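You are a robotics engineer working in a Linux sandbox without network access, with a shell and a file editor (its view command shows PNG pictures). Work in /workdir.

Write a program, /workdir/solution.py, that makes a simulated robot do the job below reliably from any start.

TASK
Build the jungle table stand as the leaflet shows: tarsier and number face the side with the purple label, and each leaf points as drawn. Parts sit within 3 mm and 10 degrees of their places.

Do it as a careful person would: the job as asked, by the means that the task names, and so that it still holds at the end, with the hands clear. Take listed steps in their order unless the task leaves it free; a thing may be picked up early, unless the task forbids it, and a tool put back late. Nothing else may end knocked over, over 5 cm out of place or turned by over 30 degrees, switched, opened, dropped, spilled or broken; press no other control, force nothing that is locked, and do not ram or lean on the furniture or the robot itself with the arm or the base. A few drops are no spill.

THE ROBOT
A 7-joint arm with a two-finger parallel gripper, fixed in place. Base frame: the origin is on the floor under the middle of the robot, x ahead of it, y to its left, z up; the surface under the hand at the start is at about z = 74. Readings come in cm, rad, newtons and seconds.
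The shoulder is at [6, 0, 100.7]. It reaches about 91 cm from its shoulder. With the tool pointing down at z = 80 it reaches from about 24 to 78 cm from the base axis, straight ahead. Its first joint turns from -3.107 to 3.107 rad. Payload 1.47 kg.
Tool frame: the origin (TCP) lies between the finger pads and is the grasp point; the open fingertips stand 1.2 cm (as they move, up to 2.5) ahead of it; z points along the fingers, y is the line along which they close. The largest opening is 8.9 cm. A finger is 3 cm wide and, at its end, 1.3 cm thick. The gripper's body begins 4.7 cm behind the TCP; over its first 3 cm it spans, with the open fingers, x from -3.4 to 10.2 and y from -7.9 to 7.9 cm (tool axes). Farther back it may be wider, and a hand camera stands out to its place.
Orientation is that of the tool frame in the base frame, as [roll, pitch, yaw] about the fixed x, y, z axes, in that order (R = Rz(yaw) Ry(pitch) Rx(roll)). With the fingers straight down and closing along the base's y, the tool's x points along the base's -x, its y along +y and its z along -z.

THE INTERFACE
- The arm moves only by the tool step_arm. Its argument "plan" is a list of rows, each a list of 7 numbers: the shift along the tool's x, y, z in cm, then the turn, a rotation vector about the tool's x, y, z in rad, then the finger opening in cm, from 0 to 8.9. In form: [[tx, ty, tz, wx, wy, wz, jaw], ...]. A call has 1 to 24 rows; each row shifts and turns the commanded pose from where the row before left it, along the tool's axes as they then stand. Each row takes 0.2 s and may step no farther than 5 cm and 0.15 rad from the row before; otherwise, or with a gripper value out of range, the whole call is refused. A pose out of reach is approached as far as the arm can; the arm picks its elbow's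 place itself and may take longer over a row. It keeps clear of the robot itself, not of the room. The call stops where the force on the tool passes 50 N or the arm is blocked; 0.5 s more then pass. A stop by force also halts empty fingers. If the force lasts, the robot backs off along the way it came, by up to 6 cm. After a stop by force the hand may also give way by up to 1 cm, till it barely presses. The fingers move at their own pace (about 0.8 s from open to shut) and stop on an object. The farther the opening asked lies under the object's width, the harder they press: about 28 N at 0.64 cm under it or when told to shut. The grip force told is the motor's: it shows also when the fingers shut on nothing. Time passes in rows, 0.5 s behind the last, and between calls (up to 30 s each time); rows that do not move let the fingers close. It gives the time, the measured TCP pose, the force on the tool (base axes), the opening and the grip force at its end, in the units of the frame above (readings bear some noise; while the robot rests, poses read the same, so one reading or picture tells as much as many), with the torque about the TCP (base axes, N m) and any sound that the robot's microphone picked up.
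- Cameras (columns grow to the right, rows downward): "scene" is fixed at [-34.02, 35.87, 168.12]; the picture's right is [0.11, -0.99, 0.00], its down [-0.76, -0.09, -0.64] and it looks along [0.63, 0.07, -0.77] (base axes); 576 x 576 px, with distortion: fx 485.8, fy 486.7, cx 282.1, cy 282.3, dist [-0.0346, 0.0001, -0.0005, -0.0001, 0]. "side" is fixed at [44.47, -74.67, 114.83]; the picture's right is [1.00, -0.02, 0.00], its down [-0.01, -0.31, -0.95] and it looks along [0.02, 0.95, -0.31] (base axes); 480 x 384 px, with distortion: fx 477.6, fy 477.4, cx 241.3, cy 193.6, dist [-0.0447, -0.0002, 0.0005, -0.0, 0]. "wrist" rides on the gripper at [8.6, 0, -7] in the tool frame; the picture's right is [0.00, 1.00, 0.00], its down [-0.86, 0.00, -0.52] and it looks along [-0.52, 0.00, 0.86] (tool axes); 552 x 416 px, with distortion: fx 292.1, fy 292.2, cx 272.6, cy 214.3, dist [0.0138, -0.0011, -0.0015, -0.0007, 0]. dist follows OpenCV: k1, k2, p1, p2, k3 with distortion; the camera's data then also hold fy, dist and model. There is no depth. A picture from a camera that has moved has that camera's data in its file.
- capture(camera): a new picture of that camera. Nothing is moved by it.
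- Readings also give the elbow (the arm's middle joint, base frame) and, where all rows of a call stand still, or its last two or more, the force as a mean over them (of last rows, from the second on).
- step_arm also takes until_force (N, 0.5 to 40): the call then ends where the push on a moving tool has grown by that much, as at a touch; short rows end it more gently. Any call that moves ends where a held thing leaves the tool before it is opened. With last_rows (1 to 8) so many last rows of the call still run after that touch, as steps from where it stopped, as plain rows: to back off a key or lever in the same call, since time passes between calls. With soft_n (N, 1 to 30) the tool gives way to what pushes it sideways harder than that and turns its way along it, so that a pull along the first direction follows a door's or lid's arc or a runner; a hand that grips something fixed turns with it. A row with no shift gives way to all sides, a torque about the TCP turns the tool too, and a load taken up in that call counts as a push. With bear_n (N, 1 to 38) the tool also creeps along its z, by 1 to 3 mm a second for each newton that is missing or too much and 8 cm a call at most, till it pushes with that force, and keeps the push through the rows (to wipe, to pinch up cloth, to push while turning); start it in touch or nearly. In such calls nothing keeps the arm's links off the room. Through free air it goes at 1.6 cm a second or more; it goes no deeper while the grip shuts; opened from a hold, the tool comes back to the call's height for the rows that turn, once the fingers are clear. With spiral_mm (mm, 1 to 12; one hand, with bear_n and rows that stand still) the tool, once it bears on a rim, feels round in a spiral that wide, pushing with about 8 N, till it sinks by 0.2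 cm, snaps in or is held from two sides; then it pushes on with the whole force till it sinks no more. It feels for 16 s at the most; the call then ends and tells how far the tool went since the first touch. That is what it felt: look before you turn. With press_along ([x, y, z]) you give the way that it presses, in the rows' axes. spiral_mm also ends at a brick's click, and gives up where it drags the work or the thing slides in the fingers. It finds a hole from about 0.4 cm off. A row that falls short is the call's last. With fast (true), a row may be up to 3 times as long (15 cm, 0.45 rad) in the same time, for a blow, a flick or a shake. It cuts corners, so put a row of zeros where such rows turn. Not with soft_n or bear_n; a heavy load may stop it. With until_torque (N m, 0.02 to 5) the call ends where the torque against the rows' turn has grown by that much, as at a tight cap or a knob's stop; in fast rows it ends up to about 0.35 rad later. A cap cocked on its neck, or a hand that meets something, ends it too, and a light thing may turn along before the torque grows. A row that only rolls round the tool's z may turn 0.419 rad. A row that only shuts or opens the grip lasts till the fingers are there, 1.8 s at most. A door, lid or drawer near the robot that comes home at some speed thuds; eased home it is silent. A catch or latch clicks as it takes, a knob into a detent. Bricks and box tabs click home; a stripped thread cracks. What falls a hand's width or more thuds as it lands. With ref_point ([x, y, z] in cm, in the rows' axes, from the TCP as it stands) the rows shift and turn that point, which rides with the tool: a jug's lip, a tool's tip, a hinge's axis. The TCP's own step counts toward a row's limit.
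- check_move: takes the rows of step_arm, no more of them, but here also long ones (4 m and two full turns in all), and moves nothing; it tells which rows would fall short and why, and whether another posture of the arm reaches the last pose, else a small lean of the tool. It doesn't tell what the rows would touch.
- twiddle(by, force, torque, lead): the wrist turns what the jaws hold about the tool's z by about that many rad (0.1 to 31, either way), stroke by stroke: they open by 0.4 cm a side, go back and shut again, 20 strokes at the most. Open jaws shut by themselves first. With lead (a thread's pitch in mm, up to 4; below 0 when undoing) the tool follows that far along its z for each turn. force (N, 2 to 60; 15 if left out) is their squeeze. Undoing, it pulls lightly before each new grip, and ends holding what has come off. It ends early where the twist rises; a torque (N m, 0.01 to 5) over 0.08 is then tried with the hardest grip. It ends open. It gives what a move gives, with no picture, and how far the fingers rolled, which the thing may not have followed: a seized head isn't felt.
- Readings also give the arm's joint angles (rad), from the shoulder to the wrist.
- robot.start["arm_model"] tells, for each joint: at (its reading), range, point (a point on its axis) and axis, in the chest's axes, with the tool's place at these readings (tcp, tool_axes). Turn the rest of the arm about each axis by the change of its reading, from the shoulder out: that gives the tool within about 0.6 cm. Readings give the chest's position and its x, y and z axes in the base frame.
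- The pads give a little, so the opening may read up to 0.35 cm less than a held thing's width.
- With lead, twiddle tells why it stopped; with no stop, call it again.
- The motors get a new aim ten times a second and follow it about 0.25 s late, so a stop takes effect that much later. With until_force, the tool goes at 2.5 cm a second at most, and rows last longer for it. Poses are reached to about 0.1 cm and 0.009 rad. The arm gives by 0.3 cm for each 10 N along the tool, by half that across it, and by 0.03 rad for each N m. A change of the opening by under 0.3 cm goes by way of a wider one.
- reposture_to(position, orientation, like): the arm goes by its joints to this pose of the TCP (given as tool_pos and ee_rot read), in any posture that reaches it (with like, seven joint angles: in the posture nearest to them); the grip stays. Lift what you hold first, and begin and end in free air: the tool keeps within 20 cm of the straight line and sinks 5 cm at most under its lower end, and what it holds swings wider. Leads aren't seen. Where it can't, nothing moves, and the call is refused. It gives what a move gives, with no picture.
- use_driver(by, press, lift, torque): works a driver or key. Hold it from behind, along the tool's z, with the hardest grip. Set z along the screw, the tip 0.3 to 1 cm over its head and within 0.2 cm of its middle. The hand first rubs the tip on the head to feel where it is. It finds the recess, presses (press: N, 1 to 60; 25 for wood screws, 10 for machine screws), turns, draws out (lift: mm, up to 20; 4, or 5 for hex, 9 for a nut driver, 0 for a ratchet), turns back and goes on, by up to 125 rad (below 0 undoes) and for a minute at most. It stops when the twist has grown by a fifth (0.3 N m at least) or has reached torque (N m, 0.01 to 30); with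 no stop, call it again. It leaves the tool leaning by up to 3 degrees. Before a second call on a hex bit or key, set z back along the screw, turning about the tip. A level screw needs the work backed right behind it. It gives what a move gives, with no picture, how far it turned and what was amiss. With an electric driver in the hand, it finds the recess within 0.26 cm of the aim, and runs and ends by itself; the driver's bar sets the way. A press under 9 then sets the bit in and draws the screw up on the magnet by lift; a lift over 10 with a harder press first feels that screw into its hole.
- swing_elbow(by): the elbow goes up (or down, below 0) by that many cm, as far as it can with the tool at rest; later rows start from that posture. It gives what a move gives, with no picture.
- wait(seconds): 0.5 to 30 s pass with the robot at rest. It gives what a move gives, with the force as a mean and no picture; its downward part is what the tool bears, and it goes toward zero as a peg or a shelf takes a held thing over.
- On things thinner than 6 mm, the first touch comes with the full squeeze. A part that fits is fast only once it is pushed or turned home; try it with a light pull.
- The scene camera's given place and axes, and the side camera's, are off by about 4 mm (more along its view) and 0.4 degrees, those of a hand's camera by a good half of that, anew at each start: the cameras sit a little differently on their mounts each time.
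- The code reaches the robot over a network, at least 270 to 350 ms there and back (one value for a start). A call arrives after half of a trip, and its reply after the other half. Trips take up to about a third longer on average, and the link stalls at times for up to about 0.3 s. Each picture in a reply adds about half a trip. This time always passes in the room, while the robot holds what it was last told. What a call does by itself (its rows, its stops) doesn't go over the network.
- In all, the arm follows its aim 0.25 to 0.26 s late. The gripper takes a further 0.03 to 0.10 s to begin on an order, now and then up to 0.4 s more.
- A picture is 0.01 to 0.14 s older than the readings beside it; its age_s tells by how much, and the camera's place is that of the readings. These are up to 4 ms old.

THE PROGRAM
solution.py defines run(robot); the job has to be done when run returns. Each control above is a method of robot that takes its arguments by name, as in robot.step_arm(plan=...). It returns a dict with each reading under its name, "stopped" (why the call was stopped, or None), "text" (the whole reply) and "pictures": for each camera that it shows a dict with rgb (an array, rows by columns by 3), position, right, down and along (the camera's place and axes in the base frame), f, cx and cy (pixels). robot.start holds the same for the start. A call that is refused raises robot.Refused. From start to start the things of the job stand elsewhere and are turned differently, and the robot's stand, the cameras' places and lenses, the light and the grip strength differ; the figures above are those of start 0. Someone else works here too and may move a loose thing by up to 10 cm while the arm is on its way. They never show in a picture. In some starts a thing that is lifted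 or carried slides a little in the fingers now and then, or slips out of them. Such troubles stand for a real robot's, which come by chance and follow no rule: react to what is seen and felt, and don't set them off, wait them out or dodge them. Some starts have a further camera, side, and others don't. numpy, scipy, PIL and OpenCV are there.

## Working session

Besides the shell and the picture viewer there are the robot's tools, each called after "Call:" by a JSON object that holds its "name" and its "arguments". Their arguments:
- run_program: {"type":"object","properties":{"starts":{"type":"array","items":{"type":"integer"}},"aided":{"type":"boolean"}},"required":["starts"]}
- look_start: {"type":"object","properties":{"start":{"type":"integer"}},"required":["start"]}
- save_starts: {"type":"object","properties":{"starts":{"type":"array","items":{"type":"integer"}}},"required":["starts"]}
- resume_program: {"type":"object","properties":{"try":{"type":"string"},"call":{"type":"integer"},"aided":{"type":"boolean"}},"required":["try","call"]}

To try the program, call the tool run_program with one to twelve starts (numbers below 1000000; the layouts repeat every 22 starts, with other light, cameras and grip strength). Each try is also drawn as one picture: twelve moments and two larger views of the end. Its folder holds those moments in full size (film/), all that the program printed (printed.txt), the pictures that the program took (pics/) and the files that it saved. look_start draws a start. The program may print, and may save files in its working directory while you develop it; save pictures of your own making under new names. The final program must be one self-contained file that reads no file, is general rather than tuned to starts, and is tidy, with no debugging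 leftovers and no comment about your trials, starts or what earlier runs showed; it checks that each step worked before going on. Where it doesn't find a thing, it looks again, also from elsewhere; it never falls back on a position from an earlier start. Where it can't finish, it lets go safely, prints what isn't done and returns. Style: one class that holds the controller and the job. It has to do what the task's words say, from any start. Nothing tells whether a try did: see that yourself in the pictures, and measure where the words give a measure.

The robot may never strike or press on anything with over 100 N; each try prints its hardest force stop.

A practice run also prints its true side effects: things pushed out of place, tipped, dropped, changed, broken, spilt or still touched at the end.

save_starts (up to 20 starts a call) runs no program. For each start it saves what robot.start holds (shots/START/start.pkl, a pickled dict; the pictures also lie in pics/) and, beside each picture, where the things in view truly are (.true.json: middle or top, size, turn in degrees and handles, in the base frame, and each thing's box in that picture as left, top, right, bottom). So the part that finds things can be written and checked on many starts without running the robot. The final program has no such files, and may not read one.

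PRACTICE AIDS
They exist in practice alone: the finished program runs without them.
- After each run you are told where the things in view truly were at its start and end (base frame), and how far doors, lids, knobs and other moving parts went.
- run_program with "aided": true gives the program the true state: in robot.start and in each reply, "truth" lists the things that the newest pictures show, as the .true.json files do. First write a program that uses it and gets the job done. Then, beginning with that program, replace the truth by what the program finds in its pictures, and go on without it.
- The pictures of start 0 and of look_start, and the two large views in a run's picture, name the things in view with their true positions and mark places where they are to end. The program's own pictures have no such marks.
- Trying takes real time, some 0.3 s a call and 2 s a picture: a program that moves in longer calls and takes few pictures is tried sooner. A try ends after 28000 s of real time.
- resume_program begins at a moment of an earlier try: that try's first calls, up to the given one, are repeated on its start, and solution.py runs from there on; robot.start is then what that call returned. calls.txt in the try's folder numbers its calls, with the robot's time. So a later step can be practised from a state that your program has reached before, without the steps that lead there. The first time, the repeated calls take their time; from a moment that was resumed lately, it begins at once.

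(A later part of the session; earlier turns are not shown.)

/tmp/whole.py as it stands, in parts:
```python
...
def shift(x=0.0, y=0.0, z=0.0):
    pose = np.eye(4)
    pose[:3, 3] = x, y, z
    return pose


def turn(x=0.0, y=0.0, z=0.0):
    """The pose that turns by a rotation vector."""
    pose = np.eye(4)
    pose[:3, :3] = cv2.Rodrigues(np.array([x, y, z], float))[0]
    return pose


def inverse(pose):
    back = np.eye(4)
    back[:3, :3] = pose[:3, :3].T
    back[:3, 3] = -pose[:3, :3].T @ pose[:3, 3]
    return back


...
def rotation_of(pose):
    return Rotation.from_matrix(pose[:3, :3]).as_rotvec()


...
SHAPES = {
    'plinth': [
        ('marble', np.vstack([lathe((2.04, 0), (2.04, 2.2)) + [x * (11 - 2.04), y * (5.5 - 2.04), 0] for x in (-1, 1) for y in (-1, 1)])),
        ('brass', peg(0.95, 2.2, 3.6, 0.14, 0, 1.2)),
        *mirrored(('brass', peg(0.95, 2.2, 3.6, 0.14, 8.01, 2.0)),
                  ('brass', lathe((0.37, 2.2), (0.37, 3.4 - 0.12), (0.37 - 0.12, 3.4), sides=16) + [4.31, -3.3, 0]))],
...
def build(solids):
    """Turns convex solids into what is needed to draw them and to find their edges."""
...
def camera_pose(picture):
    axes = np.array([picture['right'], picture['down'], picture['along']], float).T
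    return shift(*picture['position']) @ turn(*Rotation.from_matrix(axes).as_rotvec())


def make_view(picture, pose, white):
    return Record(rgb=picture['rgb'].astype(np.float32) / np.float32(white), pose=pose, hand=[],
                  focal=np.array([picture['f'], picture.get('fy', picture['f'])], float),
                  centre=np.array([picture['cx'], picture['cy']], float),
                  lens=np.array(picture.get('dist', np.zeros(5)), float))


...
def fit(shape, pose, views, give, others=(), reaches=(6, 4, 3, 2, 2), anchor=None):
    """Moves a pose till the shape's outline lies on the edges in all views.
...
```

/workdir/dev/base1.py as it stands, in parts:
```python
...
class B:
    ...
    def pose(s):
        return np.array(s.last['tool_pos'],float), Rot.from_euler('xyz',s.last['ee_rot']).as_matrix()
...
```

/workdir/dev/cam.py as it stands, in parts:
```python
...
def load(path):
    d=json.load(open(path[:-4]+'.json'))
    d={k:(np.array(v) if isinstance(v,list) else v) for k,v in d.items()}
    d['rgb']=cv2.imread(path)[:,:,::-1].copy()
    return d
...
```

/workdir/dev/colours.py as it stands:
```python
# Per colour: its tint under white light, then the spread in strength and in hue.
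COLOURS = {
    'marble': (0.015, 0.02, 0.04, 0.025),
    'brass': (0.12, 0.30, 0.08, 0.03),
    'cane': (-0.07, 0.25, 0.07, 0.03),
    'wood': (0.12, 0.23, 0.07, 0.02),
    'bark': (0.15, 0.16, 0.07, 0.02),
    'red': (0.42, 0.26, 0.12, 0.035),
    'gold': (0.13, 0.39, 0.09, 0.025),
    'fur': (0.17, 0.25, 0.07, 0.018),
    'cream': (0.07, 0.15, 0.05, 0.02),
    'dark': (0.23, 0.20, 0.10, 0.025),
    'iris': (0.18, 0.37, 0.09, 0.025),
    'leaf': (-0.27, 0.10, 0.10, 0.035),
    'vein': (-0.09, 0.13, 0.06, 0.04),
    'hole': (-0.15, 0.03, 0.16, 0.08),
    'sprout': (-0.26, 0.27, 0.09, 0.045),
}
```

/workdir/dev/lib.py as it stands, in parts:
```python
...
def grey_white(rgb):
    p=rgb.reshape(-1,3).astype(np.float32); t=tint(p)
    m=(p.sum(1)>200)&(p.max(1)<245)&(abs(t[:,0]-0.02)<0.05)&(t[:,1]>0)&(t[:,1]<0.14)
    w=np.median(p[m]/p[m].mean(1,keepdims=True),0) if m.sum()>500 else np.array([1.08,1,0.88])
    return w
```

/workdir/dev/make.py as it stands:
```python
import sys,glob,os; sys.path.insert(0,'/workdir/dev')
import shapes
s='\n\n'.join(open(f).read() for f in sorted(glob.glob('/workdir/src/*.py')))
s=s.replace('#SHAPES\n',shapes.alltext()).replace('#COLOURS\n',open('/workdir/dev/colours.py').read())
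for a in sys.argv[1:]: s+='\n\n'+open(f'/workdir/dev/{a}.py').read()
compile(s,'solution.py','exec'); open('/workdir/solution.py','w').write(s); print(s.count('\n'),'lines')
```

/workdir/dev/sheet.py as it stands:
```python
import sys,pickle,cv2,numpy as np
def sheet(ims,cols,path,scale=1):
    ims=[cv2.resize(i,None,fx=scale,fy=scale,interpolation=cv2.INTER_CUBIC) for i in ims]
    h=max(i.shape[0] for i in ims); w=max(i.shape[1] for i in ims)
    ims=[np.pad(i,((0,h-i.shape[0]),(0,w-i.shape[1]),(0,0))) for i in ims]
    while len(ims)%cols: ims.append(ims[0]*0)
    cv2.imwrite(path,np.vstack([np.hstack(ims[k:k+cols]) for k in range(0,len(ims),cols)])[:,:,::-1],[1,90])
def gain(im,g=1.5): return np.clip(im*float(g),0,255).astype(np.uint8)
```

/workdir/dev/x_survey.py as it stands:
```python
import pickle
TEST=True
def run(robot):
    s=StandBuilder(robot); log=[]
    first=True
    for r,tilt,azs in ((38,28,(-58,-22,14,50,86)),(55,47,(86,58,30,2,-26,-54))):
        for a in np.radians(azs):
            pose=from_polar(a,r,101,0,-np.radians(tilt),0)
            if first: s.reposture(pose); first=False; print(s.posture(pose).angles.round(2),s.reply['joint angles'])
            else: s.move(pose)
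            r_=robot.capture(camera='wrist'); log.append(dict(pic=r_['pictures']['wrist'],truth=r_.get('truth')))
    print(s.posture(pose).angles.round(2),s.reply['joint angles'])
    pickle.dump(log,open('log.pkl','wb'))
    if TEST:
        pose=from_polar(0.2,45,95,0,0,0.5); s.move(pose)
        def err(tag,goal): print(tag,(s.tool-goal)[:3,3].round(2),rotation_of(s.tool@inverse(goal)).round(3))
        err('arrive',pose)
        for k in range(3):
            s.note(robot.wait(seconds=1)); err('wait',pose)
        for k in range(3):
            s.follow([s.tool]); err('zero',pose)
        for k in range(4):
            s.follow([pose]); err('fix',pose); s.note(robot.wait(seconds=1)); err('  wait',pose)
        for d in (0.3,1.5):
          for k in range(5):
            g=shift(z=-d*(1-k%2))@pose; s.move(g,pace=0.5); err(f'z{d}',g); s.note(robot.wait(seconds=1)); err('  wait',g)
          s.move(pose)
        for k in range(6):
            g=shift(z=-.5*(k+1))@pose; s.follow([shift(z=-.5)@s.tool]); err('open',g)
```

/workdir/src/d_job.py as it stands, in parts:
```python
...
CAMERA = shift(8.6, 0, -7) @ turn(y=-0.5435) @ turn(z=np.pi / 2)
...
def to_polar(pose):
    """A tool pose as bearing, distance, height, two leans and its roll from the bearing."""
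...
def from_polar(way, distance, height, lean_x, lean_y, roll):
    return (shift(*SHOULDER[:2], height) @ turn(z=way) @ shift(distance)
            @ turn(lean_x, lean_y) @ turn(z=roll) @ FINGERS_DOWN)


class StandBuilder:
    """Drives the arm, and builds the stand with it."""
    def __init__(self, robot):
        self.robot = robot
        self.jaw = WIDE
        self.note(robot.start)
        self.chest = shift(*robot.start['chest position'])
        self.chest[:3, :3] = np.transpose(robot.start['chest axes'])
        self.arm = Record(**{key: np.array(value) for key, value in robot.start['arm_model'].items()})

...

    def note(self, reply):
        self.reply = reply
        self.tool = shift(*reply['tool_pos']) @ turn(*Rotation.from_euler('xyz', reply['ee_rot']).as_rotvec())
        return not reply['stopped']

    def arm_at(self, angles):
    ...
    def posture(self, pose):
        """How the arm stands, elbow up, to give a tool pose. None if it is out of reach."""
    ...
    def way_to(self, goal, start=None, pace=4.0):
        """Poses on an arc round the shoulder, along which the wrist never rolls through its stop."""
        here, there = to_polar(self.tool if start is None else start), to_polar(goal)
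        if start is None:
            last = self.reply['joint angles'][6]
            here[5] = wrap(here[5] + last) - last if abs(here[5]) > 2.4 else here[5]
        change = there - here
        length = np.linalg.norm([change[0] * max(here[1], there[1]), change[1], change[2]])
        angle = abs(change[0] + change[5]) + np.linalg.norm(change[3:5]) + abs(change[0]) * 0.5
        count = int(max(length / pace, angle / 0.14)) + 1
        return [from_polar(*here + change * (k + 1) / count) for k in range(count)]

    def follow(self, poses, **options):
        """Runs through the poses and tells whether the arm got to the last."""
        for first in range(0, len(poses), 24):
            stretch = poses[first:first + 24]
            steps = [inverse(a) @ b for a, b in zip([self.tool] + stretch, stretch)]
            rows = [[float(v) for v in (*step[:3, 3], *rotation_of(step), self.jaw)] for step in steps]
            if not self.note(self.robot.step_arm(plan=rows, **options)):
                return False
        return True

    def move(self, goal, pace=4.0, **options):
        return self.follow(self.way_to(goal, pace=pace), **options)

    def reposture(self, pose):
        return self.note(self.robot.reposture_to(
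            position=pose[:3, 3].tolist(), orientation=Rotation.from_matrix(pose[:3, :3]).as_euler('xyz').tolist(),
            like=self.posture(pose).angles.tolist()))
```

```bash
cd /workdir/dev; python3 - <<'E'
from lib import *
for r in ('012_start21','006_start1','008_start1'):
    L=pickle.load(open(f'/workdir/runs/{r}/log.pkl','rb'))
    o=[]
    for l in L[:14]:
        T=shift(*l['tool_pos']); T[:3,:3]=Rotation.from_euler('xyz',l['ee_rot']).as_matrix()
        C=camera_pose(l['pic'])@inverse(CAMERA)
        o.append(np.r_[(C-T)[:3,3]*100,1000*rotation_of(C@inverse(T))].round().astype(int))
    print(r); print(np.array(o).T)
E
cd ..; cat > dev/x_move.py <<'E'
import pickle
def run(robot):
    s=StandBuilder(robot); log=[]
    aim=from_polar(-0.35,46,85,0,0,0.); s.reposture(shift(z=14)@aim); s.move(aim)
    def err(tag):
        s.note(robot.wait(seconds=.6)); p=robot.capture(camera='wrist')['pictures']['wrist']; C=camera_pose(p)@inverse(CAMERA)
        log.append(dict(pic=p,aim=aim,tool=s.tool))
        print(tag,((s.tool-aim)[:3,3]*100).round().astype(int),((C-aim)[:3,3]*100).round().astype(int),(1000*rotation_of(s.tool@inverse(aim))).round().astype(int),(1000*rotation_of(C@inverse(aim))).round().astype(int))
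    def go(steps,**kw):
        nonlocal aim
        rows=[]
        for st in steps:
            g=shift(*st[:3])@aim@turn(*(st[3:] or (0,0,0))); d=inverse(aim)@g; aim=g
            rows.append([float(v) for v in (*d[:3,3],*rotation_of(d),8.9)])
        s.note(robot.step_arm(plan=rows,**kw))
    err('rep')
    for k in range(12): go([(0,0,.5*(-1)**k)]); err('z.5')
    for k in range(4): go([(0,0,1.5*(-1)**k)]); err('z1.5')
    pickle.dump(log,open('log.pkl','wb'))
E
python3 dev/make.py x_move
```

```text
012_start21
[[  4  -2   5   3   7  -1   1   0  -1  -1   2]
 [  3   1  -4  -4  -5   1  -1  -2  -3   7   7]
 [  0  -4  -3  -1  -2 -13   0  -1   2   3  -5]
 [  0   1   0   2   0   4  -1  -1   0   0   0]
 [  1  -3   0   0   2   0  -1   1   1   1   1]
 [  1  -1  -2   1  -1   1   0   0  -2   1  -2]]
006_start1
[[  0   2  -5   1   5   6   1   2   2   2   3   2   3   0]
 [ -7  -1  -1  -8 -10  -7  -6  -4  -6  -6  -7 -10  -3  -2]
 [  1   0  -1   0  -2  -1  -2  -3   2   1  -4  -2  -2   0]
 [  0   1   1   1   1   1   1   1   2   0   1   1   2   0]
 [  0   1   0   1   0   1   0   1   1   1   3   1   0   0]
 [  0  -3  -2  -3  -3  -3  -1  -1  -3  -3  -1  -4   1   1]]
008_start1
[[  0  -1   5  -5  -3  -2   1]
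 [ -1  -2 -14  -2  -2  -4  -4]
 [  4   2  11  -3  -1  -1   1]
 [  2   2   1   2   0   1   2]
 [  1   2  -2   1   1   1   2]
 [  1   1   0   0   1  -1  -1]]
537 lines
```

Call:
{"name": "run_program", "arguments": {"starts": [21], "aided": true}}

```text
start 21: the program ran to its end; ended at 55 s after 52 calls; force stops 0; side effects: none; picture: runs/015_start21/film.png
truly, at the start (base frame, cm): marble plinth middle [75.3, -16.3, 75.8], turned 176.0 degrees; bamboo cane middle [61.4, 40.8, 77.9], turned -44.0 degrees; bamboo cane middle [48.0, -8.8, 77.9], turned 48.0 degrees; bamboo cane middle [62.6, 25.2, 77.9], turned -4.0 degrees; bamboo cane middle [49.8, 0.3, 77.9], turned 98.0 degrees; bamboo cane middle [29.7, -14.3, 77.9], turned -97.0 degrees; bamboo leaf middle [29.9, 3.9, 75.0], turned 86.0 degrees; bamboo leaf middle [42.0, 24.7, 75.9], turned -90.0 degrees; bamboo leaf middle [29.3, 12.7, 75.4], turned 178.0 degrees; leaf crown middle [50.4, 24.5, 77.6], turned -32.0 degrees; number sign middle [77.2, -46.6, 77.8], turned 39.0 degrees; tree stump middle [53.5, -17.5, 75.9], turned 86.0 degrees; tarsier body middle [35.7, -55.3, 76.8], turned -55.0 degrees; tarsier head middle [68.5, -35.3, 76.4], turned 121.0 degrees; tarsier ear middle [40.6, -34.6, 76.0], turned -81.0 degrees; tarsier ear middle [25.7, -50.2, 74.6], turned -53.0 degrees
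truly, at the end (base frame, cm): marble plinth middle [75.3, -16.3, 75.8], turned 176.0 degrees; bamboo cane middle [61.4, 40.8, 77.9], turned -44.0 degrees; bamboo cane middle [48.0, -8.8, 77.9], turned 48.0 degrees; bamboo cane middle [62.6, 25.2, 77.9], turned -4.0 degrees; bamboo cane middle [49.8, 0.3, 77.9], turned 98.0 degrees; bamboo cane middle [29.7, -14.3, 77.9], turned -97.0 degrees; bamboo leaf middle [29.9, 3.9, 75.0], turned 86.0 degrees; bamboo leaf middle [42.0, 24.7, 75.9], turned -90.0 degrees; bamboo leaf middle [29.3, 12.7, 75.4], turned 178.0 degrees; leaf crown middle [50.4, 24.5, 77.6], turned -32.0 degrees; number sign middle [77.2, -46.6, 77.8], turned 39.0 degrees; tree stump middle [53.5, -17.5, 75.9], turned 86.0 degrees; tarsier body middle [35.7, -55.3, 76.8], turned -55.0 degrees; tarsier head middle [68.5, -35.3, 76.4], turned 121.0 degrees; tarsier ear middle [40.6, -34.6, 76.0], turned -81.0 degrees; tarsier ear middle [25.7, -50.2, 74.6], turned -53.0 degrees
rep [-3 -7 16] [-6  0 15] [-3  1  1] [-3  2  0]
z.5 [-6 -6  8] [-3 -1  8] [-3  1  1] [-2  2  0]
z.5 [ -5 -10   9] [-4 -8  9] [-3  1  1] [-2  2  0]
z.5 [ -4 -11  11] [-2 -8 11] [-3  1  1] [-2  2  0]
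z.5 [  2 -11   9] [ 2 -8  9] [-3  1  1] [-3  2  0]
z.5 [ -2 -12   0] [-2 -8  1] [-3  1  1] [-2  2  0]
z.5 [ 4 -7  0] [ 5 -5  0] [-3  1  0] [-2  2  0]
z.5 [  4 -10   3] [ 6 -5  4] [-3  1  1] [-2  2  0]
z.5 [ 5 -6 -1] [ 6 -2  0] [-3  1  0] [-2  2  0]
z.5 [ 3 -5 -3] [ 5 -3 -1] [-3  1  1] [-2  2  0]
z.5 [-3 -5  2] [-1 -1  2] [-3  1  1] [-3  2  0]
z.5 [ 7 -7  8] [ 9 -1  8] [-3  1  1] [-2  2  0]
z.5 [-3 -3  5] [-3  1  5] [-3  1  1] [-2  2  0]
z1.5 [ 1 -3 10] [1 2 8] [-3  1  1] [-2  2  0]
z1.5 [-10   2   9] [-7  6  9] [-3  1  1] [-2  2  0]
z1.5 [-6  3  4] [-6  4  3] [-3  1  1] [-3  2  0]
z1.5 [-11  -8   1] [-11  -4   2] [-3  1  0] [-2  2  0]
```

```bash
cd /workdir/dev; python3 - <<'E'
from lib import *
L=pickle.load(open('/workdir/runs/015_start21/log.pkl','rb'))
sh=build(SHAPES['stump']); o=[]
p0=shift(53.5,-17.5,74)@turn(z=1.5)
for l in L:
    v=make_view(l['pic'],camera_pose(l['pic']),grey_white(l['pic']['rgb']))
    r=fit(sh,p0,[v],[.5,.5,.001,.001,.001,.1]); p0=r.pose
    C=camera_pose(l['pic'])@inverse(CAMERA)
    o.append(np.r_[r.pose[:2,3]*100,(C-l['aim'])[:2,3]*100,(l['tool']-l['aim'])[:2,3]*100])
o=np.array(o); o[:,:2]-=o[:,:2].mean(0); print(o.T.round().astype(int),r.match)
E
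```

```text
[[  0   2  -1   1   0  -2   0   1   0   1   0   0   0   0   1  -1  -1]
 [  0   0   0   0   0  -1  -1  -1   1   0   0   1   1   0   1   0  -1]
 [ -6  -3  -4  -2   2  -2   5   6   6   5  -1   9  -3   1  -7  -6 -11]
 [  0  -1  -8  -8  -8  -8  -5  -5  -2  -3  -1  -1   1   2   6   4  -4]
 [ -3  -6  -5  -4   2  -2   4   4   5   3  -3   7  -3   1 -10  -6 -11]
 [ -7  -6 -10 -11 -11 -12  -7 -10  -6  -5  -5  -7  -3  -3   2   3  -8]] 0.48725154006883103
```

```bash
cd /workdir
python3 - <<'E'
p='/workdir/src/d_job.py'; s=open(p).read()
s=s.replace("""        self.note(robot.start)
""","""        self.note(robot.start, np.eye(4))
""")
s=s.replace('''    def note(self, reply):
        self.reply = reply
        self.tool = shift(*reply['tool_pos']) @ turn(*Rotation.from_euler('xyz', reply['ee_rot']).as_rotvec())
        return not reply['stopped']
''','''    def note(self, reply, aim):
        """Takes in a reply. Rows count from the commanded pose, so that is tracked beside the measured one."""
        self.reply = reply
        self.tool = shift(*reply['tool_pos']) @ turn(*Rotation.from_euler('xyz', reply['ee_rot']).as_rotvec())
        miss = (self.tool - aim)[:3, 3]
        if reply['stopped'] or np.linalg.norm(miss) > 0.25 or np.linalg.norm(rotation_of(inverse(aim) @ self.tool)) > 0.01:
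            self.aim = self.tool
        else:
            self.aim = shift(*miss / 2) @ aim
        return not reply['stopped']
''')
s=s.replace("zip([self.tool] + stretch, stretch)","zip([self.aim] + stretch, stretch)").replace("self.robot.step_arm(plan=rows, **options)):","self.robot.step_arm(plan=rows, **options), stretch[-1]):")
s=s.replace("like=self.posture(pose).angles.tolist()))","like=self.posture(pose).angles.tolist()), pose)").replace("to_polar(self.tool if start is None else start)","to_polar(self.aim if start is None else start)")
open(p,'w').write(s)
p='/workdir/dev/x_survey.py'; s=open(p).read(); s=s[:s.index('    if TEST')].replace('TEST=True\n','').replace("; print(s.posture(pose).angles.round(2),s.reply['joint angles'])","").replace("    print(s.posture(pose).angles.round(2),s.reply['joint angles'])\n","")
open(p,'w').write(s)
E
python3 dev/make.py x_survey
```

```text
535 lines
```

Call:
{"name": "run_program", "arguments": {"starts": [0,1,2,3,4,5,6,7,8,9,10,11], "aided": true}}

```text
start 0: the program ran to its end; ended at 35 s after 22 calls; force stops 0; side effects: none; picture: runs/016_start0/film.png
truly, at the start (base frame, cm): marble plinth middle [43.5, 24.2, 75.8], turned -152.0 degrees; bamboo cane middle [39.6, 39.2, 77.9], turned 154.0 degrees; bamboo cane middle [31.8, 63.6, 78.4], turned -45.0 degrees; bamboo cane middle [61.1, 54.6, 77.9], turned 102.0 degrees; bamboo cane middle [26.7, 28.3, 77.9], turned 130.0 degrees; bamboo cane middle [43.2, 46.8, 77.9], turned 39.0 degrees; bamboo leaf middle [11.4, 45.6, 75.3], turned 84.0 degrees; bamboo leaf middle [19.3, 54.2, 75.9], turned -45.0 degrees; bamboo leaf middle [17.3, 72.9, 74.6], turned 123.0 degrees; leaf crown middle [20.4, 41.3, 77.6], turned 20.0 degrees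; number sign middle [53.7, 47.0, 77.8], turned -1.0 degrees; tree stump middle [66.4, 6.6, 76.4], turned 41.0 degrees; tarsier body middle [59.1, 16.3, 77.3], turned 56.0 degrees; tarsier head middle [74.8, 12.0, 76.9], turned -139.0 degrees; tarsier ear middle [65.4, 45.4, 75.5], turned 101.0 degrees; tarsier ear middle [72.8, 6.3, 76.0], turned -159.0 degrees
truly, at the end (base frame, cm): marble plinth middle [43.5, 24.2, 75.8], turned -152.0 degrees; bamboo cane middle [39.6, 39.2, 77.9], turned 154.0 degrees; bamboo cane middle [31.8, 63.6, 78.4], turned -45.0 degrees; bamboo cane middle [61.1, 54.6, 77.9], turned 102.0 degrees; bamboo cane middle [26.7, 28.3, 77.9], turned 130.0 degrees; bamboo cane middle [43.2, 46.8, 77.9], turned 39.0 degrees; bamboo leaf middle [11.4, 45.6, 75.3], turned 84.0 degrees; bamboo leaf middle [19.3, 54.2, 75.9], turned -45.0 degrees; bamboo leaf middle [17.3, 72.9, 74.6], turned 123.0 degrees; leaf crown middle [20.4, 41.3, 77.6], turned 20.0 degrees; number sign middle [53.7, 47.0, 77.8], turned -1.0 degrees; tree stump middle [66.4, 6.6, 76.4], turned 41.0 degrees; tarsier body middle [59.1, 16.3, 77.3], turned 56.0 degrees; tarsier head middle [74.8, 12.0, 76.9], turned -139.0 degrees; tarsier ear middle [65.4, 45.4, 75.5], turned 101.0 degrees; tarsier ear middle [72.8, 6.3, 76.0], turned -159.0 degrees

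start 1: the program ran to its end; ended at 34 s after 22 calls; force stops 0; side effects: none; picture: runs/016_start1/film.png
truly, at the start (base frame, cm): marble plinth middle [40.6, -4.5, 75.8], turned -3.0 degrees; bamboo cane middle [60.5, 37.4, 77.9], turned -93.0 degrees; bamboo cane middle [65.1, -5.9, 77.9], turned 87.0 degrees; bamboo cane middle [54.8, 39.5, 77.9], turned 5.0 degrees; bamboo cane middle [52.2, -20.0, 77.9], turned 137.0 degrees; bamboo cane middle [49.8, -15.0, 77.9], turned -68.0 degrees; bamboo leaf middle [51.2, 24.2, 76.0], turned -117.0 degrees; bamboo leaf middle [42.0, 24.7, 75.9], turned -90.0 degrees; bamboo leaf middle [34.0, 24.7, 75.9], turned -90.0 degrees; leaf crown middle [48.5, 9.0, 77.6], turned -154.0 degrees; number sign middle [69.4, -24.9, 77.8], turned -32.0 degrees; tree stump middle [51.1, -35.0, 76.4], turned 159.0 degrees; tarsier body middle [69.5, -48.0, 76.8], turned -87.0 degrees; tarsier head middle [59.4, -18.6, 76.4], turned -14.0 degrees; tarsier ear middle [71.2, -13.8, 75.5], turned -116.0 degrees; tarsier ear middle [45.6, -19.5, 75.5], turned -5.0 degrees
truly, at the end (base frame, cm): marble plinth middle [40.6, -4.5, 75.8], turned -3.0 degrees; bamboo cane middle [60.5, 37.4, 77.9], turned -93.0 degrees; bamboo cane middle [65.1, -5.9, 77.9], turned 87.0 degrees; bamboo cane middle [54.8, 39.5, 77.9], turned 5.0 degrees; bamboo cane middle [52.2, -20.0, 77.9], turned 137.0 degrees; bamboo cane middle [49.8, -15.0, 77.9], turned -68.0 degrees; bamboo leaf middle [51.2, 24.2, 76.0], turned -117.0 degrees; bamboo leaf middle [42.0, 24.7, 75.9], turned -90.0 degrees; bamboo leaf middle [34.0, 24.7, 75.9], turned -90.0 degrees; leaf crown middle [48.5, 9.0, 77.6], turned -154.0 degrees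; number sign middle [69.4, -24.9, 77.8], turned -32.0 degrees; tree stump middle [51.1, -35.0, 76.4], turned 159.0 degrees; tarsier body middle [69.5, -48.0, 76.8], turned -87.0 degrees; tarsier head middle [59.4, -18.6, 76.4], turned -14.0 degrees; tarsier ear middle [71.2, -13.8, 75.5], turned -116.0 degrees; tarsier ear middle [45.6, -19.5, 75.5], turned -5.0 degrees

start 2: the program ran to its end; ended at 32 s after 22 calls; force stops 0; side effects: none; picture: runs/016_start2/film.png
truly, at the start (base frame, cm): marble plinth middle [48.2, 2.1, 75.8], turned -101.0 degrees; bamboo cane middle [52.7, 22.9, 78.4], turned -2.0 degrees; bamboo cane middle [50.2, 27.9, 78.4], turned -154.0 degrees; bamboo cane middle [60.0, 9.8, 77.9], turned -133.0 degrees; bamboo cane middle [61.1, 1.6, 77.9], turned -132.0 degrees; bamboo cane middle [39.6, 27.9, 78.4], turned 33.0 degrees; bamboo leaf middle [65.2, 48.9, 74.6], turned -77.0 degrees; bamboo leaf middle [46.9, 39.0, 75.7], turned -176.0 degrees; bamboo leaf middle [34.2, 37.1, 75.4], turned -44.0 degrees; leaf crown middle [61.3, 25.1, 77.6], turned -123.0 degrees; number sign middle [41.1, -36.2, 78.3], turned -157.0 degrees; tree stump middle [40.5, -49.3, 75.9], turned 168.0 degrees; tarsier body middle [67.2, -10.7, 76.8], turned -142.0 degrees; tarsier head middle [76.3, -9.7, 76.4], turned 160.0 degrees; tarsier ear middle [34.0, -4.4, 75.5], turned 83.0 degrees; tarsier ear middle [65.9, -49.2, 75.5], turned -79.0 degrees
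truly, at the end (base frame, cm): marble plinth middle [48.2, 2.1, 75.8], turned -101.0 degrees; bamboo cane middle [52.7, 22.9, 78.4], turned -2.0 degrees; bamboo cane middle [50.2, 27.9, 78.4], turned -154.0 degrees; bamboo cane middle [60.0, 9.8, 77.9], turned -133.0 degrees; bamboo cane middle [61.1, 1.6, 77.9], turned -132.0 degrees; bamboo cane middle [39.6, 27.9, 78.4], turned 33.0 degrees; bamboo leaf middle [65.2, 48.9, 74.6], turned -77.0 degrees; bamboo leaf middle [46.9, 39.0, 75.7], turned -176.0 degrees; bamboo leaf middle [34.2, 37.1, 75.4], turned -44.0 degrees; leaf crown middle [61.3, 25.1, 77.6], turned -123.0 degrees; number sign middle [41.1, -36.2, 78.3], turned -157.0 degrees; tree stump middle [40.5, -49.3, 75.9], turned 168.0 degrees; tarsier body middle [67.2, -10.7, 76.8], turned -142.0 degrees; tarsier head middle [76.3, -9.7, 76.4], turned 160.0 degrees; tarsier ear middle [34.0, -4.4, 75.5], turned 83.0 degrees; tarsier ear middle [65.9, -49.2, 75.5], turned -79.0 degrees

start 3: the program ran to its end; ended at 33 s after 22 calls; force stops 0; side effects: none; picture: runs/016_start3/film.png
truly, at the start (base frame, cm): marble plinth middle [42.0, -3.1, 75.8], turned -11.0 degrees; bamboo cane middle [63.2, 46.0, 77.9], turned -171.0 degrees; bamboo cane middle [52.9, 25.2, 78.4], turned -167.0 degrees; bamboo cane middle [60.8, -0.7, 77.9], turned 59.0 degrees; bamboo cane middle [75.6, 0.5, 77.9], turned 127.0 degrees; bamboo cane middle [41.8, 20.5, 78.4], turned -7.0 degrees; bamboo leaf middle [52.3, 38.2, 75.5], turned 156.0 degrees; bamboo leaf middle [50.2, 19.4, 75.9], turned -177.0 degrees; bamboo leaf middle [32.3, 26.5, 75.3], turned -118.0 degrees; leaf crown middle [34.6, 15.0, 77.1], turned -43.0 degrees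; number sign middle [64.7, -27.4, 77.8], turned 115.0 degrees; tree stump middle [50.1, -15.7, 76.4], turned -8.0 degrees; tarsier body middle [66.6, -9.0, 76.8], turned 38.0 degrees; tarsier head middle [45.7, -33.5, 76.9], turned 82.0 degrees; tarsier ear middle [28.2, -43.8, 74.9], turned -94.0 degrees; tarsier ear middle [27.5, -35.6, 75.5], turned -178.0 degrees
truly, at the end (base frame, cm): marble plinth middle [42.0, -3.1, 75.8], turned -11.0 degrees; bamboo cane middle [63.2, 46.0, 77.9], turned -171.0 degrees; bamboo cane middle [52.9, 25.2, 78.4], turned -167.0 degrees; bamboo cane middle [60.8, -0.7, 77.9], turned 59.0 degrees; bamboo cane middle [75.6, 0.5, 77.9], turned 127.0 degrees; bamboo cane middle [41.8, 20.5, 78.4], turned -7.0 degrees; bamboo leaf middle [52.3, 38.2, 75.5], turned 156.0 degrees; bamboo leaf middle [50.2, 19.4, 75.9], turned -177.0 degrees; bamboo leaf middle [32.3, 26.5, 75.3], turned -118.0 degrees; leaf crown middle [34.6, 15.0, 77.1], turned -43.0 degrees; number sign middle [64.7, -27.4, 77.8], turned 115.0 degrees; tree stump middle [50.1, -15.7, 76.4], turned -8.0 degrees; tarsier body middle [66.6, -9.0, 76.8], turned 38.0 degrees; tarsier head middle [45.7, -33.5, 76.9], turned 82.0 degrees; tarsier ear middle [28.2, -43.8, 74.9], turned -94.0 degrees; tarsier ear middle [27.5, -35.6, 75.5], turned -178.0 degrees

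start 4: the program ran to its end; ended at 33 s after 22 calls; force stops 0; side effects: none; picture: runs/016_start4/film.png
truly, at the start (base frame, cm): marble plinth middle [46.4, -2.1, 75.8], turned -88.0 degrees; bamboo cane middle [42.8, 35.0, 78.4], turned -8.0 degrees; bamboo cane middle [62.7, 48.3, 77.9], turned -49.0 degrees; bamboo cane middle [39.2, 22.7, 78.4], turned -135.0 degrees; bamboo cane middle [48.8, 35.3, 78.4], turned -96.0 degrees; bamboo cane middle [26.6, 14.3, 77.9], turned -25.0 degrees; bamboo leaf middle [47.2, 22.9, 75.1], turned -144.0 degrees; bamboo leaf middle [59.0, 3.8, 74.6], turned -84.0 degrees; bamboo leaf middle [34.0, 29.7, 75.9], turned -90.0 degrees; leaf crown middle [32.7, 5.9, 77.1], turned 84.0 degrees; number sign middle [42.2, -35.1, 78.3], turned -91.0 degrees; tree stump middle [70.7, -21.2, 75.9], turned 80.0 degrees; tarsier body middle [34.0, -8.6, 76.8], turned 19.0 degrees; tarsier head middle [58.8, -7.0, 76.4], turned 141.0 degrees; tarsier ear middle [36.8, -14.9, 75.5], turned 154.0 degrees; tarsier ear middle [50.0, -25.6, 76.0], turned -30.0 degrees
truly, at the end (base frame, cm): marble plinth middle [46.4, -2.1, 75.8], turned -88.0 degrees; bamboo cane middle [42.8, 35.0, 78.4], turned -8.0 degrees; bamboo cane middle [62.7, 48.3, 77.9], turned -49.0 degrees; bamboo cane middle [39.2, 22.7, 78.4], turned -135.0 degrees; bamboo cane middle [48.8, 35.3, 78.4], turned -96.0 degrees; bamboo cane middle [26.6, 14.3, 77.9], turned -25.0 degrees; bamboo leaf middle [47.2, 22.9, 75.1], turned -144.0 degrees; bamboo leaf middle [59.0, 3.8, 74.6], turned -84.0 degrees; bamboo leaf middle [34.0, 29.7, 75.9], turned -90.0 degrees; leaf crown middle [32.7, 5.9, 77.1], turned 84.0 degrees; number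 sign middle [42.2, -35.1, 78.3], turned -91.0 degrees; tree stump middle [70.7, -21.2, 75.9], turned 80.0 degrees; tarsier body middle [34.0, -8.6, 76.8], turned 19.0 degrees; tarsier head middle [58.8, -7.0, 76.4], turned 141.0 degrees; tarsier ear middle [36.8, -14.9, 75.5], turned 154.0 degrees; tarsier ear middle [50.0, -25.6, 76.0], turned -30.0 degrees

start 5: the program ran to its end; ended at 33 s after 22 calls; force stops 0; side effects: none; picture: runs/016_start5/film.png
truly, at the start (base frame, cm): marble plinth middle [38.5, 33.6, 75.8], turned -45.0 degrees; bamboo cane middle [14.3, 54.4, 78.4], turned -179.0 degrees; bamboo cane middle [21.4, 65.7, 78.4], turned 168.0 degrees; bamboo cane middle [53.4, 34.0, 77.9], turned 8.0 degrees; bamboo cane middle [46.3, 49.0, 77.9], turned -83.0 degrees; bamboo cane middle [-1.2, 46.9, 77.9], turned 108.0 degrees; bamboo leaf middle [30.0, 55.0, 75.1], turned -57.0 degrees; bamboo leaf middle [13.5, 74.1, 74.6], turned 56.0 degrees; bamboo leaf middle [6.6, 48.6, 75.9], turned -45.0 degrees; leaf crown middle [20.2, 47.9, 77.6], turned 57.0 degrees; number sign middle [60.0, 3.4, 78.3], turned -76.0 degrees; tree stump middle [33.0, 17.6, 75.9], turned -74.0 degrees; tarsier body middle [82.8, 8.7, 76.8], turned 63.0 degrees; tarsier head middle [70.1, 18.7, 76.9], turned -17.0 degrees; tarsier ear middle [56.4, 22.0, 76.0], turned 127.0 degrees; tarsier ear middle [42.3, 42.4, 75.5], turned 170.0 degrees
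truly, at the end (base frame, cm): marble plinth middle [38.5, 33.6, 75.8], turned -45.0 degrees; bamboo cane middle [14.3, 54.4, 78.4], turned -179.0 degrees; bamboo cane middle [21.4, 65.7, 78.4], turned 168.0 degrees; bamboo cane middle [53.4, 34.0, 77.9], turned 8.0 degrees; bamboo cane middle [46.3, 49.0, 77.9], turned -83.0 degrees; bamboo cane middle [-1.2, 46.9, 77.9], turned 108.0 degrees; bamboo leaf middle [30.0, 55.0, 75.1], turned -57.0 degrees; bamboo leaf middle [13.5, 74.1, 74.6], turned 56.0 degrees; bamboo leaf middle [6.6, 48.6, 75.9], turned -45.0 degrees; leaf crown middle [20.2, 47.9, 77.6], turned 57.0 degrees; number sign middle [60.0, 3.4, 78.3], turned -76.0 degrees; tree stump middle [33.0, 17.6, 75.9], turned -74.0 degrees; tarsier body middle [82.8, 8.7, 76.8], turned 63.0 degrees; tarsier head middle [70.1, 18.7, 76.9], turned -17.0 degrees; tarsier ear middle [56.4, 22.0, 76.0], turned 127.0 degrees; tarsier ear middle [42.3, 42.4, 75.5], turned 170.0 degrees

start 6: the program ran to its end; ended at 33 s after 22 calls; force stops 0; side effects: none; picture: runs/016_start6/film.png
truly, at the start (base frame, cm): marble plinth middle [38.9, 36.3, 75.8], turned -55.0 degrees; bamboo cane middle [12.2, 61.9, 78.4], turned 97.0 degrees; bamboo cane middle [40.5, 53.6, 77.9], turned -152.0 degrees; bamboo cane middle [24.4, 26.7, 77.9], turned -33.0 degrees; bamboo cane middle [51.3, 39.7, 77.9], turned -159.0 degrees; bamboo cane middle [19.4, 60.0, 78.4], turned -87.0 degrees; bamboo leaf middle [13.1, 71.2, 75.0], turned -60.0 degrees; bamboo leaf middle [12.2, 54.2, 75.9], turned -45.0 degrees; bamboo leaf middle [6.6, 48.6, 75.9], turned -45.0 degrees; leaf crown middle [22.5, 45.3, 77.6], turned -131.0 degrees; number sign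 middle [77.8, 26.2, 77.8], turned 78.0 degrees; tree stump middle [78.1, -2.8, 75.9], turned 154.0 degrees; tarsier body middle [61.6, 7.5, 77.3], turned -36.0 degrees; tarsier head middle [69.7, 45.2, 76.4], turned 32.0 degrees; tarsier ear middle [58.4, 54.5, 75.5], turned -167.0 degrees; tarsier ear middle [60.5, 22.1, 76.0], turned 176.0 degrees
truly, at the end (base frame, cm): marble plinth middle [38.9, 36.3, 75.8], turned -55.0 degrees; bamboo cane middle [12.2, 61.9, 78.4], turned 97.0 degrees; bamboo cane middle [40.5, 53.6, 77.9], turned -152.0 degrees; bamboo cane middle [24.4, 26.7, 77.9], turned -33.0 degrees; bamboo cane middle [51.3, 39.7, 77.9], turned -159.0 degrees; bamboo cane middle [19.4, 60.0, 78.4], turned -87.0 degrees; bamboo leaf middle [13.1, 71.2, 75.0], turned -60.0 degrees; bamboo leaf middle [12.2, 54.2, 75.9], turned -45.0 degrees; bamboo leaf middle [6.6, 48.6, 75.9], turned -45.0 degrees; leaf crown middle [22.5, 45.3, 77.6], turned -131.0 degrees; number sign middle [77.8, 26.2, 77.8], turned 78.0 degrees; tree stump middle [78.1, -2.8, 75.9], turned 154.0 degrees; tarsier body middle [61.6, 7.5, 77.3], turned -36.0 degrees; tarsier head middle [69.7, 45.2, 76.4], turned 32.0 degrees; tarsier ear middle [58.4, 54.5, 75.5], turned -167.0 degrees; tarsier ear middle [60.5, 22.1, 76.0], turned 176.0 degrees

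start 7: the program ran to its end; ended at 31 s after 22 calls; force stops 0; side effects: none; picture: runs/016_start7/film.png
truly, at the start (base frame, cm): marble plinth middle [45.8, -9.3, 75.8], turned -90.0 degrees; bamboo cane middle [31.3, 16.5, 78.4], turned -76.0 degrees; bamboo cane middle [56.7, -10.9, 77.9], turned 132.0 degrees; bamboo cane middle [53.2, 15.0, 78.4], turned -144.0 degrees; bamboo cane middle [62.1, 0.3, 77.9], turned 11.0 degrees; bamboo cane middle [33.5, 25.8, 78.4], turned 77.0 degrees; bamboo leaf middle [44.4, 10.3, 75.3], turned -99.0 degrees; bamboo leaf middle [48.2, 27.7, 75.5], turned 84.0 degrees; bamboo leaf middle [60.2, 39.7, 74.6], turned 20.0 degrees; leaf crown middle [32.4, -19.1, 77.1], turned 101.0 degrees; number sign middle [55.4, -41.5, 78.3], turned -164.0 degrees; tree stump middle [56.5, -19.5, 75.9], turned -68.0 degrees; tarsier body middle [47.8, -42.6, 77.3], turned -172.0 degrees; tarsier head middle [71.4, -39.9, 76.4], turned 120.0 degrees; tarsier ear middle [51.5, -29.8, 76.0], turned -11.0 degrees; tarsier ear middle [59.3, -4.1, 75.5], turned -137.0 degrees
truly, at the end (base frame, cm): marble plinth middle [45.8, -9.3, 75.8], turned -90.0 degrees; bamboo cane middle [31.3, 16.5, 78.4], turned -76.0 degrees; bamboo cane middle [56.7, -10.9, 77.9], turned 132.0 degrees; bamboo cane middle [53.2, 15.0, 78.4], turned -144.0 degrees; bamboo cane middle [62.1, 0.3, 77.9], turned 11.0 degrees; bamboo cane middle [33.5, 25.8, 78.4], turned 77.0 degrees; bamboo leaf middle [44.4, 10.3, 75.3], turned -99.0 degrees; bamboo leaf middle [48.2, 27.7, 75.5], turned 84.0 degrees; bamboo leaf middle [60.2, 39.7, 74.6], turned 20.0 degrees; leaf crown middle [32.4, -19.1, 77.1], turned 101.0 degrees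; number sign middle [55.4, -41.5, 78.3], turned -164.0 degrees; tree stump middle [56.5, -19.5, 75.9], turned -68.0 degrees; tarsier body middle [47.8, -42.6, 77.3], turned -172.0 degrees; tarsier head middle [71.4, -39.9, 76.4], turned 120.0 degrees; tarsier ear middle [51.5, -29.8, 76.0], turned -11.0 degrees; tarsier ear middle [59.3, -4.1, 75.5], turned -137.0 degrees

start 8: the program ran to its end; ended at 33 s after 22 calls; force stops 0; side effects: none; picture: runs/016_start8/film.png
truly, at the start (base frame, cm): marble plinth middle [45.7, 38.6, 75.8], turned -143.0 degrees; bamboo cane middle [13.3, 80.2, 77.9], turned 148.0 degrees; bamboo cane middle [24.5, 46.0, 78.4], turned 178.0 degrees; bamboo cane middle [38.6, 48.2, 77.9], turned -105.0 degrees; bamboo cane middle [23.8, 54.4, 78.4], turned -45.0 degrees; bamboo cane middle [27.3, 18.8, 77.9], turned -69.0 degrees; bamboo leaf middle [17.9, 59.9, 75.9], turned -45.0 degrees; bamboo leaf middle [12.2, 54.2, 75.9], turned -45.0 degrees; bamboo leaf middle [6.6, 48.6, 75.9], turned -45.0 degrees; leaf crown middle [12.0, 38.7, 77.6], turned 96.0 degrees; number sign middle [64.1, 50.2, 77.8], turned -162.0 degrees; tree stump middle [29.8, 28.8, 75.9], turned -96.0 degrees; tarsier body middle [69.3, 29.6, 76.8], turned 78.0 degrees; tarsier head middle [54.0, 12.8, 76.9], turned 60.0 degrees; tarsier ear middle [47.5, 3.6, 76.0], turned -173.0 degrees; tarsier ear middle [46.3, 24.8, 75.5], turned -35.0 degrees
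truly, at the end (base frame, cm): marble plinth middle [45.7, 38.6, 75.8], turned -143.0 degrees; bamboo cane middle [13.3, 80.2, 77.9], turned 148.0 degrees; bamboo cane middle [24.5, 46.0, 78.4], turned 178.0 degrees; bamboo cane middle [38.6, 48.2, 77.9], turned -105.0 degrees; bamboo cane middle [23.8, 54.4, 78.4], turned -45.0 degrees; bamboo cane middle [27.3, 18.8, 77.9], turned -69.0 degrees; bamboo leaf middle [17.9, 59.9, 75.9], turned -45.0 degrees; bamboo leaf middle [12.2, 54.2, 75.9], turned -45.0 degrees; bamboo leaf middle [6.6, 48.6, 75.9], turned -45.0 degrees; leaf crown middle [12.0, 38.7, 77.6], turned 96.0 degrees; number sign middle [64.1, 50.2, 77.8], turned -162.0 degrees; tree stump middle [29.8, 28.8, 75.9], turned -96.0 degrees; tarsier body middle [69.3, 29.6, 76.8], turned 78.0 degrees; tarsier head middle [54.0, 12.8, 76.9], turned 60.0 degrees; tarsier ear middle [47.5, 3.6, 76.0], turned -173.0 degrees; tarsier ear middle [46.3, 24.8, 75.5], turned -35.0 degrees

start 9: the program ran to its end; ended at 32 s after 22 calls; force stops 0; side effects: none; picture: runs/016_start9/film.png
truly, at the start (base frame, cm): marble plinth middle [44.3, 32.2, 75.8], turned -45.0 degrees; bamboo cane middle [33.1, 44.6, 78.4], turned 122.0 degrees; bamboo cane middle [24.2, 80.1, 77.9], turned -9.0 degrees; bamboo cane middle [44.7, 46.2, 77.9], turned 114.0 degrees; bamboo cane middle [32.3, 30.7, 77.9], turned 119.0 degrees; bamboo cane middle [60.1, 45.6, 77.9], turned 93.0 degrees; bamboo leaf middle [39.9, 55.4, 75.7], turned -16.0 degrees; bamboo leaf middle [24.8, 60.3, 75.9], turned -83.0 degrees; bamboo leaf middle [16.0, 70.3, 74.6], turned 147.0 degrees; leaf crown middle [17.5, 43.7, 77.6], turned -51.0 degrees; number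 sign middle [72.3, 10.5, 78.3], turned 32.0 degrees; tree stump middle [38.7, 21.1, 75.9], turned 179.0 degrees; tarsier body middle [68.9, 50.2, 76.8], turned -32.0 degrees; tarsier head middle [82.1, 35.3, 76.4], turned 101.0 degrees; tarsier ear middle [64.2, 41.9, 75.5], turned 92.0 degrees; tarsier ear middle [56.0, 10.2, 76.0], turned 125.0 degrees
truly, at the end (base frame, cm): marble plinth middle [44.3, 32.2, 75.8], turned -45.0 degrees; bamboo cane middle [33.1, 44.6, 78.4], turned 122.0 degrees; bamboo cane middle [24.2, 80.1, 77.9], turned -9.0 degrees; bamboo cane middle [44.7, 46.2, 77.9], turned 114.0 degrees; bamboo cane middle [32.3, 30.7, 77.9], turned 119.0 degrees; bamboo cane middle [60.1, 45.6, 77.9], turned 93.0 degrees; bamboo leaf middle [39.9, 55.4, 75.7], turned -16.0 degrees; bamboo leaf middle [24.8, 60.3, 75.9], turned -83.0 degrees; bamboo leaf middle [16.0, 70.3, 74.6], turned 147.0 degrees; leaf crown middle [17.5, 43.7, 77.6], turned -51.0 degrees; number sign middle [72.3, 10.5, 78.3], turned 32.0 degrees; tree stump middle [38.7, 21.1, 75.9], turned 179.0 degrees; tarsier body middle [68.9, 50.2, 76.8], turned -32.0 degrees; tarsier head middle [82.1, 35.3, 76.4], turned 101.0 degrees; tarsier ear middle [64.2, 41.9, 75.5], turned 92.0 degrees; tarsier ear middle [56.0, 10.2, 76.0], turned 125.0 degrees

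start 10: the program ran to its end; ended at 32 s after 22 calls; force stops 0; side effects: none; picture: runs/016_start10/film.png
truly, at the start (base frame, cm): marble plinth middle [40.7, 1.8, 75.8], turned -117.0 degrees; bamboo cane middle [55.2, 34.7, 78.4], turned -177.0 degrees; bamboo cane middle [46.6, 26.4, 78.4], turned 34.0 degrees; bamboo cane middle [55.5, 11.5, 77.9], turned -40.0 degrees; bamboo cane middle [65.4, 10.1, 77.9], turned -173.0 degrees; bamboo cane middle [36.6, 30.2, 78.4], turned -20.0 degrees; bamboo leaf middle [50.0, 34.7, 75.9], turned -90.0 degrees; bamboo leaf middle [41.5, 35.3, 75.1], turned 178.0 degrees; bamboo leaf middle [54.1, 49.3, 74.6], turned 26.0 degrees; leaf crown middle [27.6, 25.1, 77.1], turned 38.0 degrees; number sign middle [52.6, -34.4, 78.3], turned 56.0 degrees; tree stump middle [56.3, -7.1, 75.9], turned 161.0 degrees; tarsier body middle [33.5, -32.6, 77.3], turned 58.0 degrees; tarsier head middle [43.5, -42.0, 76.4], turned 55.0 degrees; tarsier ear middle [65.8, -5.5, 75.5], turned -51.0 degrees; tarsier ear middle [35.9, -15.7, 76.0], turned -5.0 degrees
truly, at the end (base frame, cm): marble plinth middle [40.7, 1.8, 75.8], turned -117.0 degrees; bamboo cane middle [55.2, 34.7, 78.4], turned -177.0 degrees; bamboo cane middle [46.6, 26.4, 78.4], turned 34.0 degrees; bamboo cane middle [55.5, 11.5, 77.9], turned -40.0 degrees; bamboo cane middle [65.4, 10.1, 77.9], turned -173.0 degrees; bamboo cane middle [36.6, 30.2, 78.4], turned -20.0 degrees; bamboo leaf middle [50.0, 34.7, 75.9], turned -90.0 degrees; bamboo leaf middle [41.5, 35.3, 75.1], turned 178.0 degrees; bamboo leaf middle [54.1, 49.3, 74.6], turned 26.0 degrees; leaf crown middle [27.6, 25.1, 77.1], turned 38.0 degrees; number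 sign middle [52.6, -34.4, 78.3], turned 56.0 degrees; tree stump middle [56.3, -7.1, 75.9], turned 161.0 degrees; tarsier body middle [33.5, -32.6, 77.3], turned 58.0 degrees; tarsier head middle [43.5, -42.0, 76.4], turned 55.0 degrees; tarsier ear middle [65.8, -5.5, 75.5], turned -51.0 degrees; tarsier ear middle [35.9, -15.7, 76.0], turned -5.0 degrees

start 11: the program ran to its end; ended at 32 s after 22 calls; force stops 0; side effects: none; picture: runs/016_start11/film.png
truly, at the start (base frame, cm): marble plinth middle [63.8, 9.5, 75.8], turned 2.0 degrees; bamboo cane middle [39.5, 49.9, 78.4], turned -110.0 degrees; bamboo cane middle [56.8, 61.9, 77.9], turned -142.0 degrees; bamboo cane middle [48.3, 23.9, 77.9], turned 35.0 degrees; bamboo cane middle [62.5, 30.5, 78.4], turned -90.0 degrees; bamboo cane middle [60.1, 21.8, 77.9], turned 17.0 degrees; bamboo leaf middle [55.0, 44.7, 75.9], turned -90.0 degrees; bamboo leaf middle [40.1, 39.6, 75.1], turned -19.0 degrees; bamboo leaf middle [39.6, 17.5, 74.6], turned -135.0 degrees; leaf crown middle [49.5, 30.7, 77.6], turned 92.0 degrees; number sign middle [46.6, -22.0, 78.3], turned 123.0 degrees; tree stump middle [61.0, -41.8, 75.9], turned 136.0 degrees; tarsier body middle [59.9, -27.8, 77.3], turned -158.0 degrees; tarsier head middle [76.6, -6.6, 76.4], turned -146.0 degrees; tarsier ear middle [54.6, -1.6, 75.5], turned -105.0 degrees; tarsier ear middle [44.8, -5.2, 76.0], turned -33.0 degrees
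truly, at the end (base frame, cm): marble plinth middle [63.8, 9.5, 75.8], turned 2.0 degrees; bamboo cane middle [39.5, 49.9, 78.4], turned -110.0 degrees; bamboo cane middle [56.8, 61.9, 77.9], turned -142.0 degrees; bamboo cane middle [48.3, 23.9, 77.9], turned 35.0 degrees; bamboo cane middle [62.5, 30.5, 78.4], turned -90.0 degrees; bamboo cane middle [60.1, 21.8, 77.9], turned 17.0 degrees; bamboo leaf middle [55.0, 44.7, 75.9], turned -90.0 degrees; bamboo leaf middle [40.1, 39.6, 75.1], turned -19.0 degrees; bamboo leaf middle [39.6, 17.5, 74.6], turned -135.0 degrees; leaf crown middle [49.5, 30.7, 77.6], turned 92.0 degrees; number sign middle [46.6, -22.0, 78.3], turned 123.0 degrees; tree stump middle [61.0, -41.8, 75.9], turned 136.0 degrees; tarsier body middle [59.9, -27.8, 77.3], turned -158.0 degrees; tarsier head middle [76.6, -6.6, 76.4], turned -146.0 degrees; tarsier ear middle [54.6, -1.6, 75.5], turned -105.0 degrees; tarsier ear middle [44.8, -5.2, 76.0], turned -33.0 degrees
```

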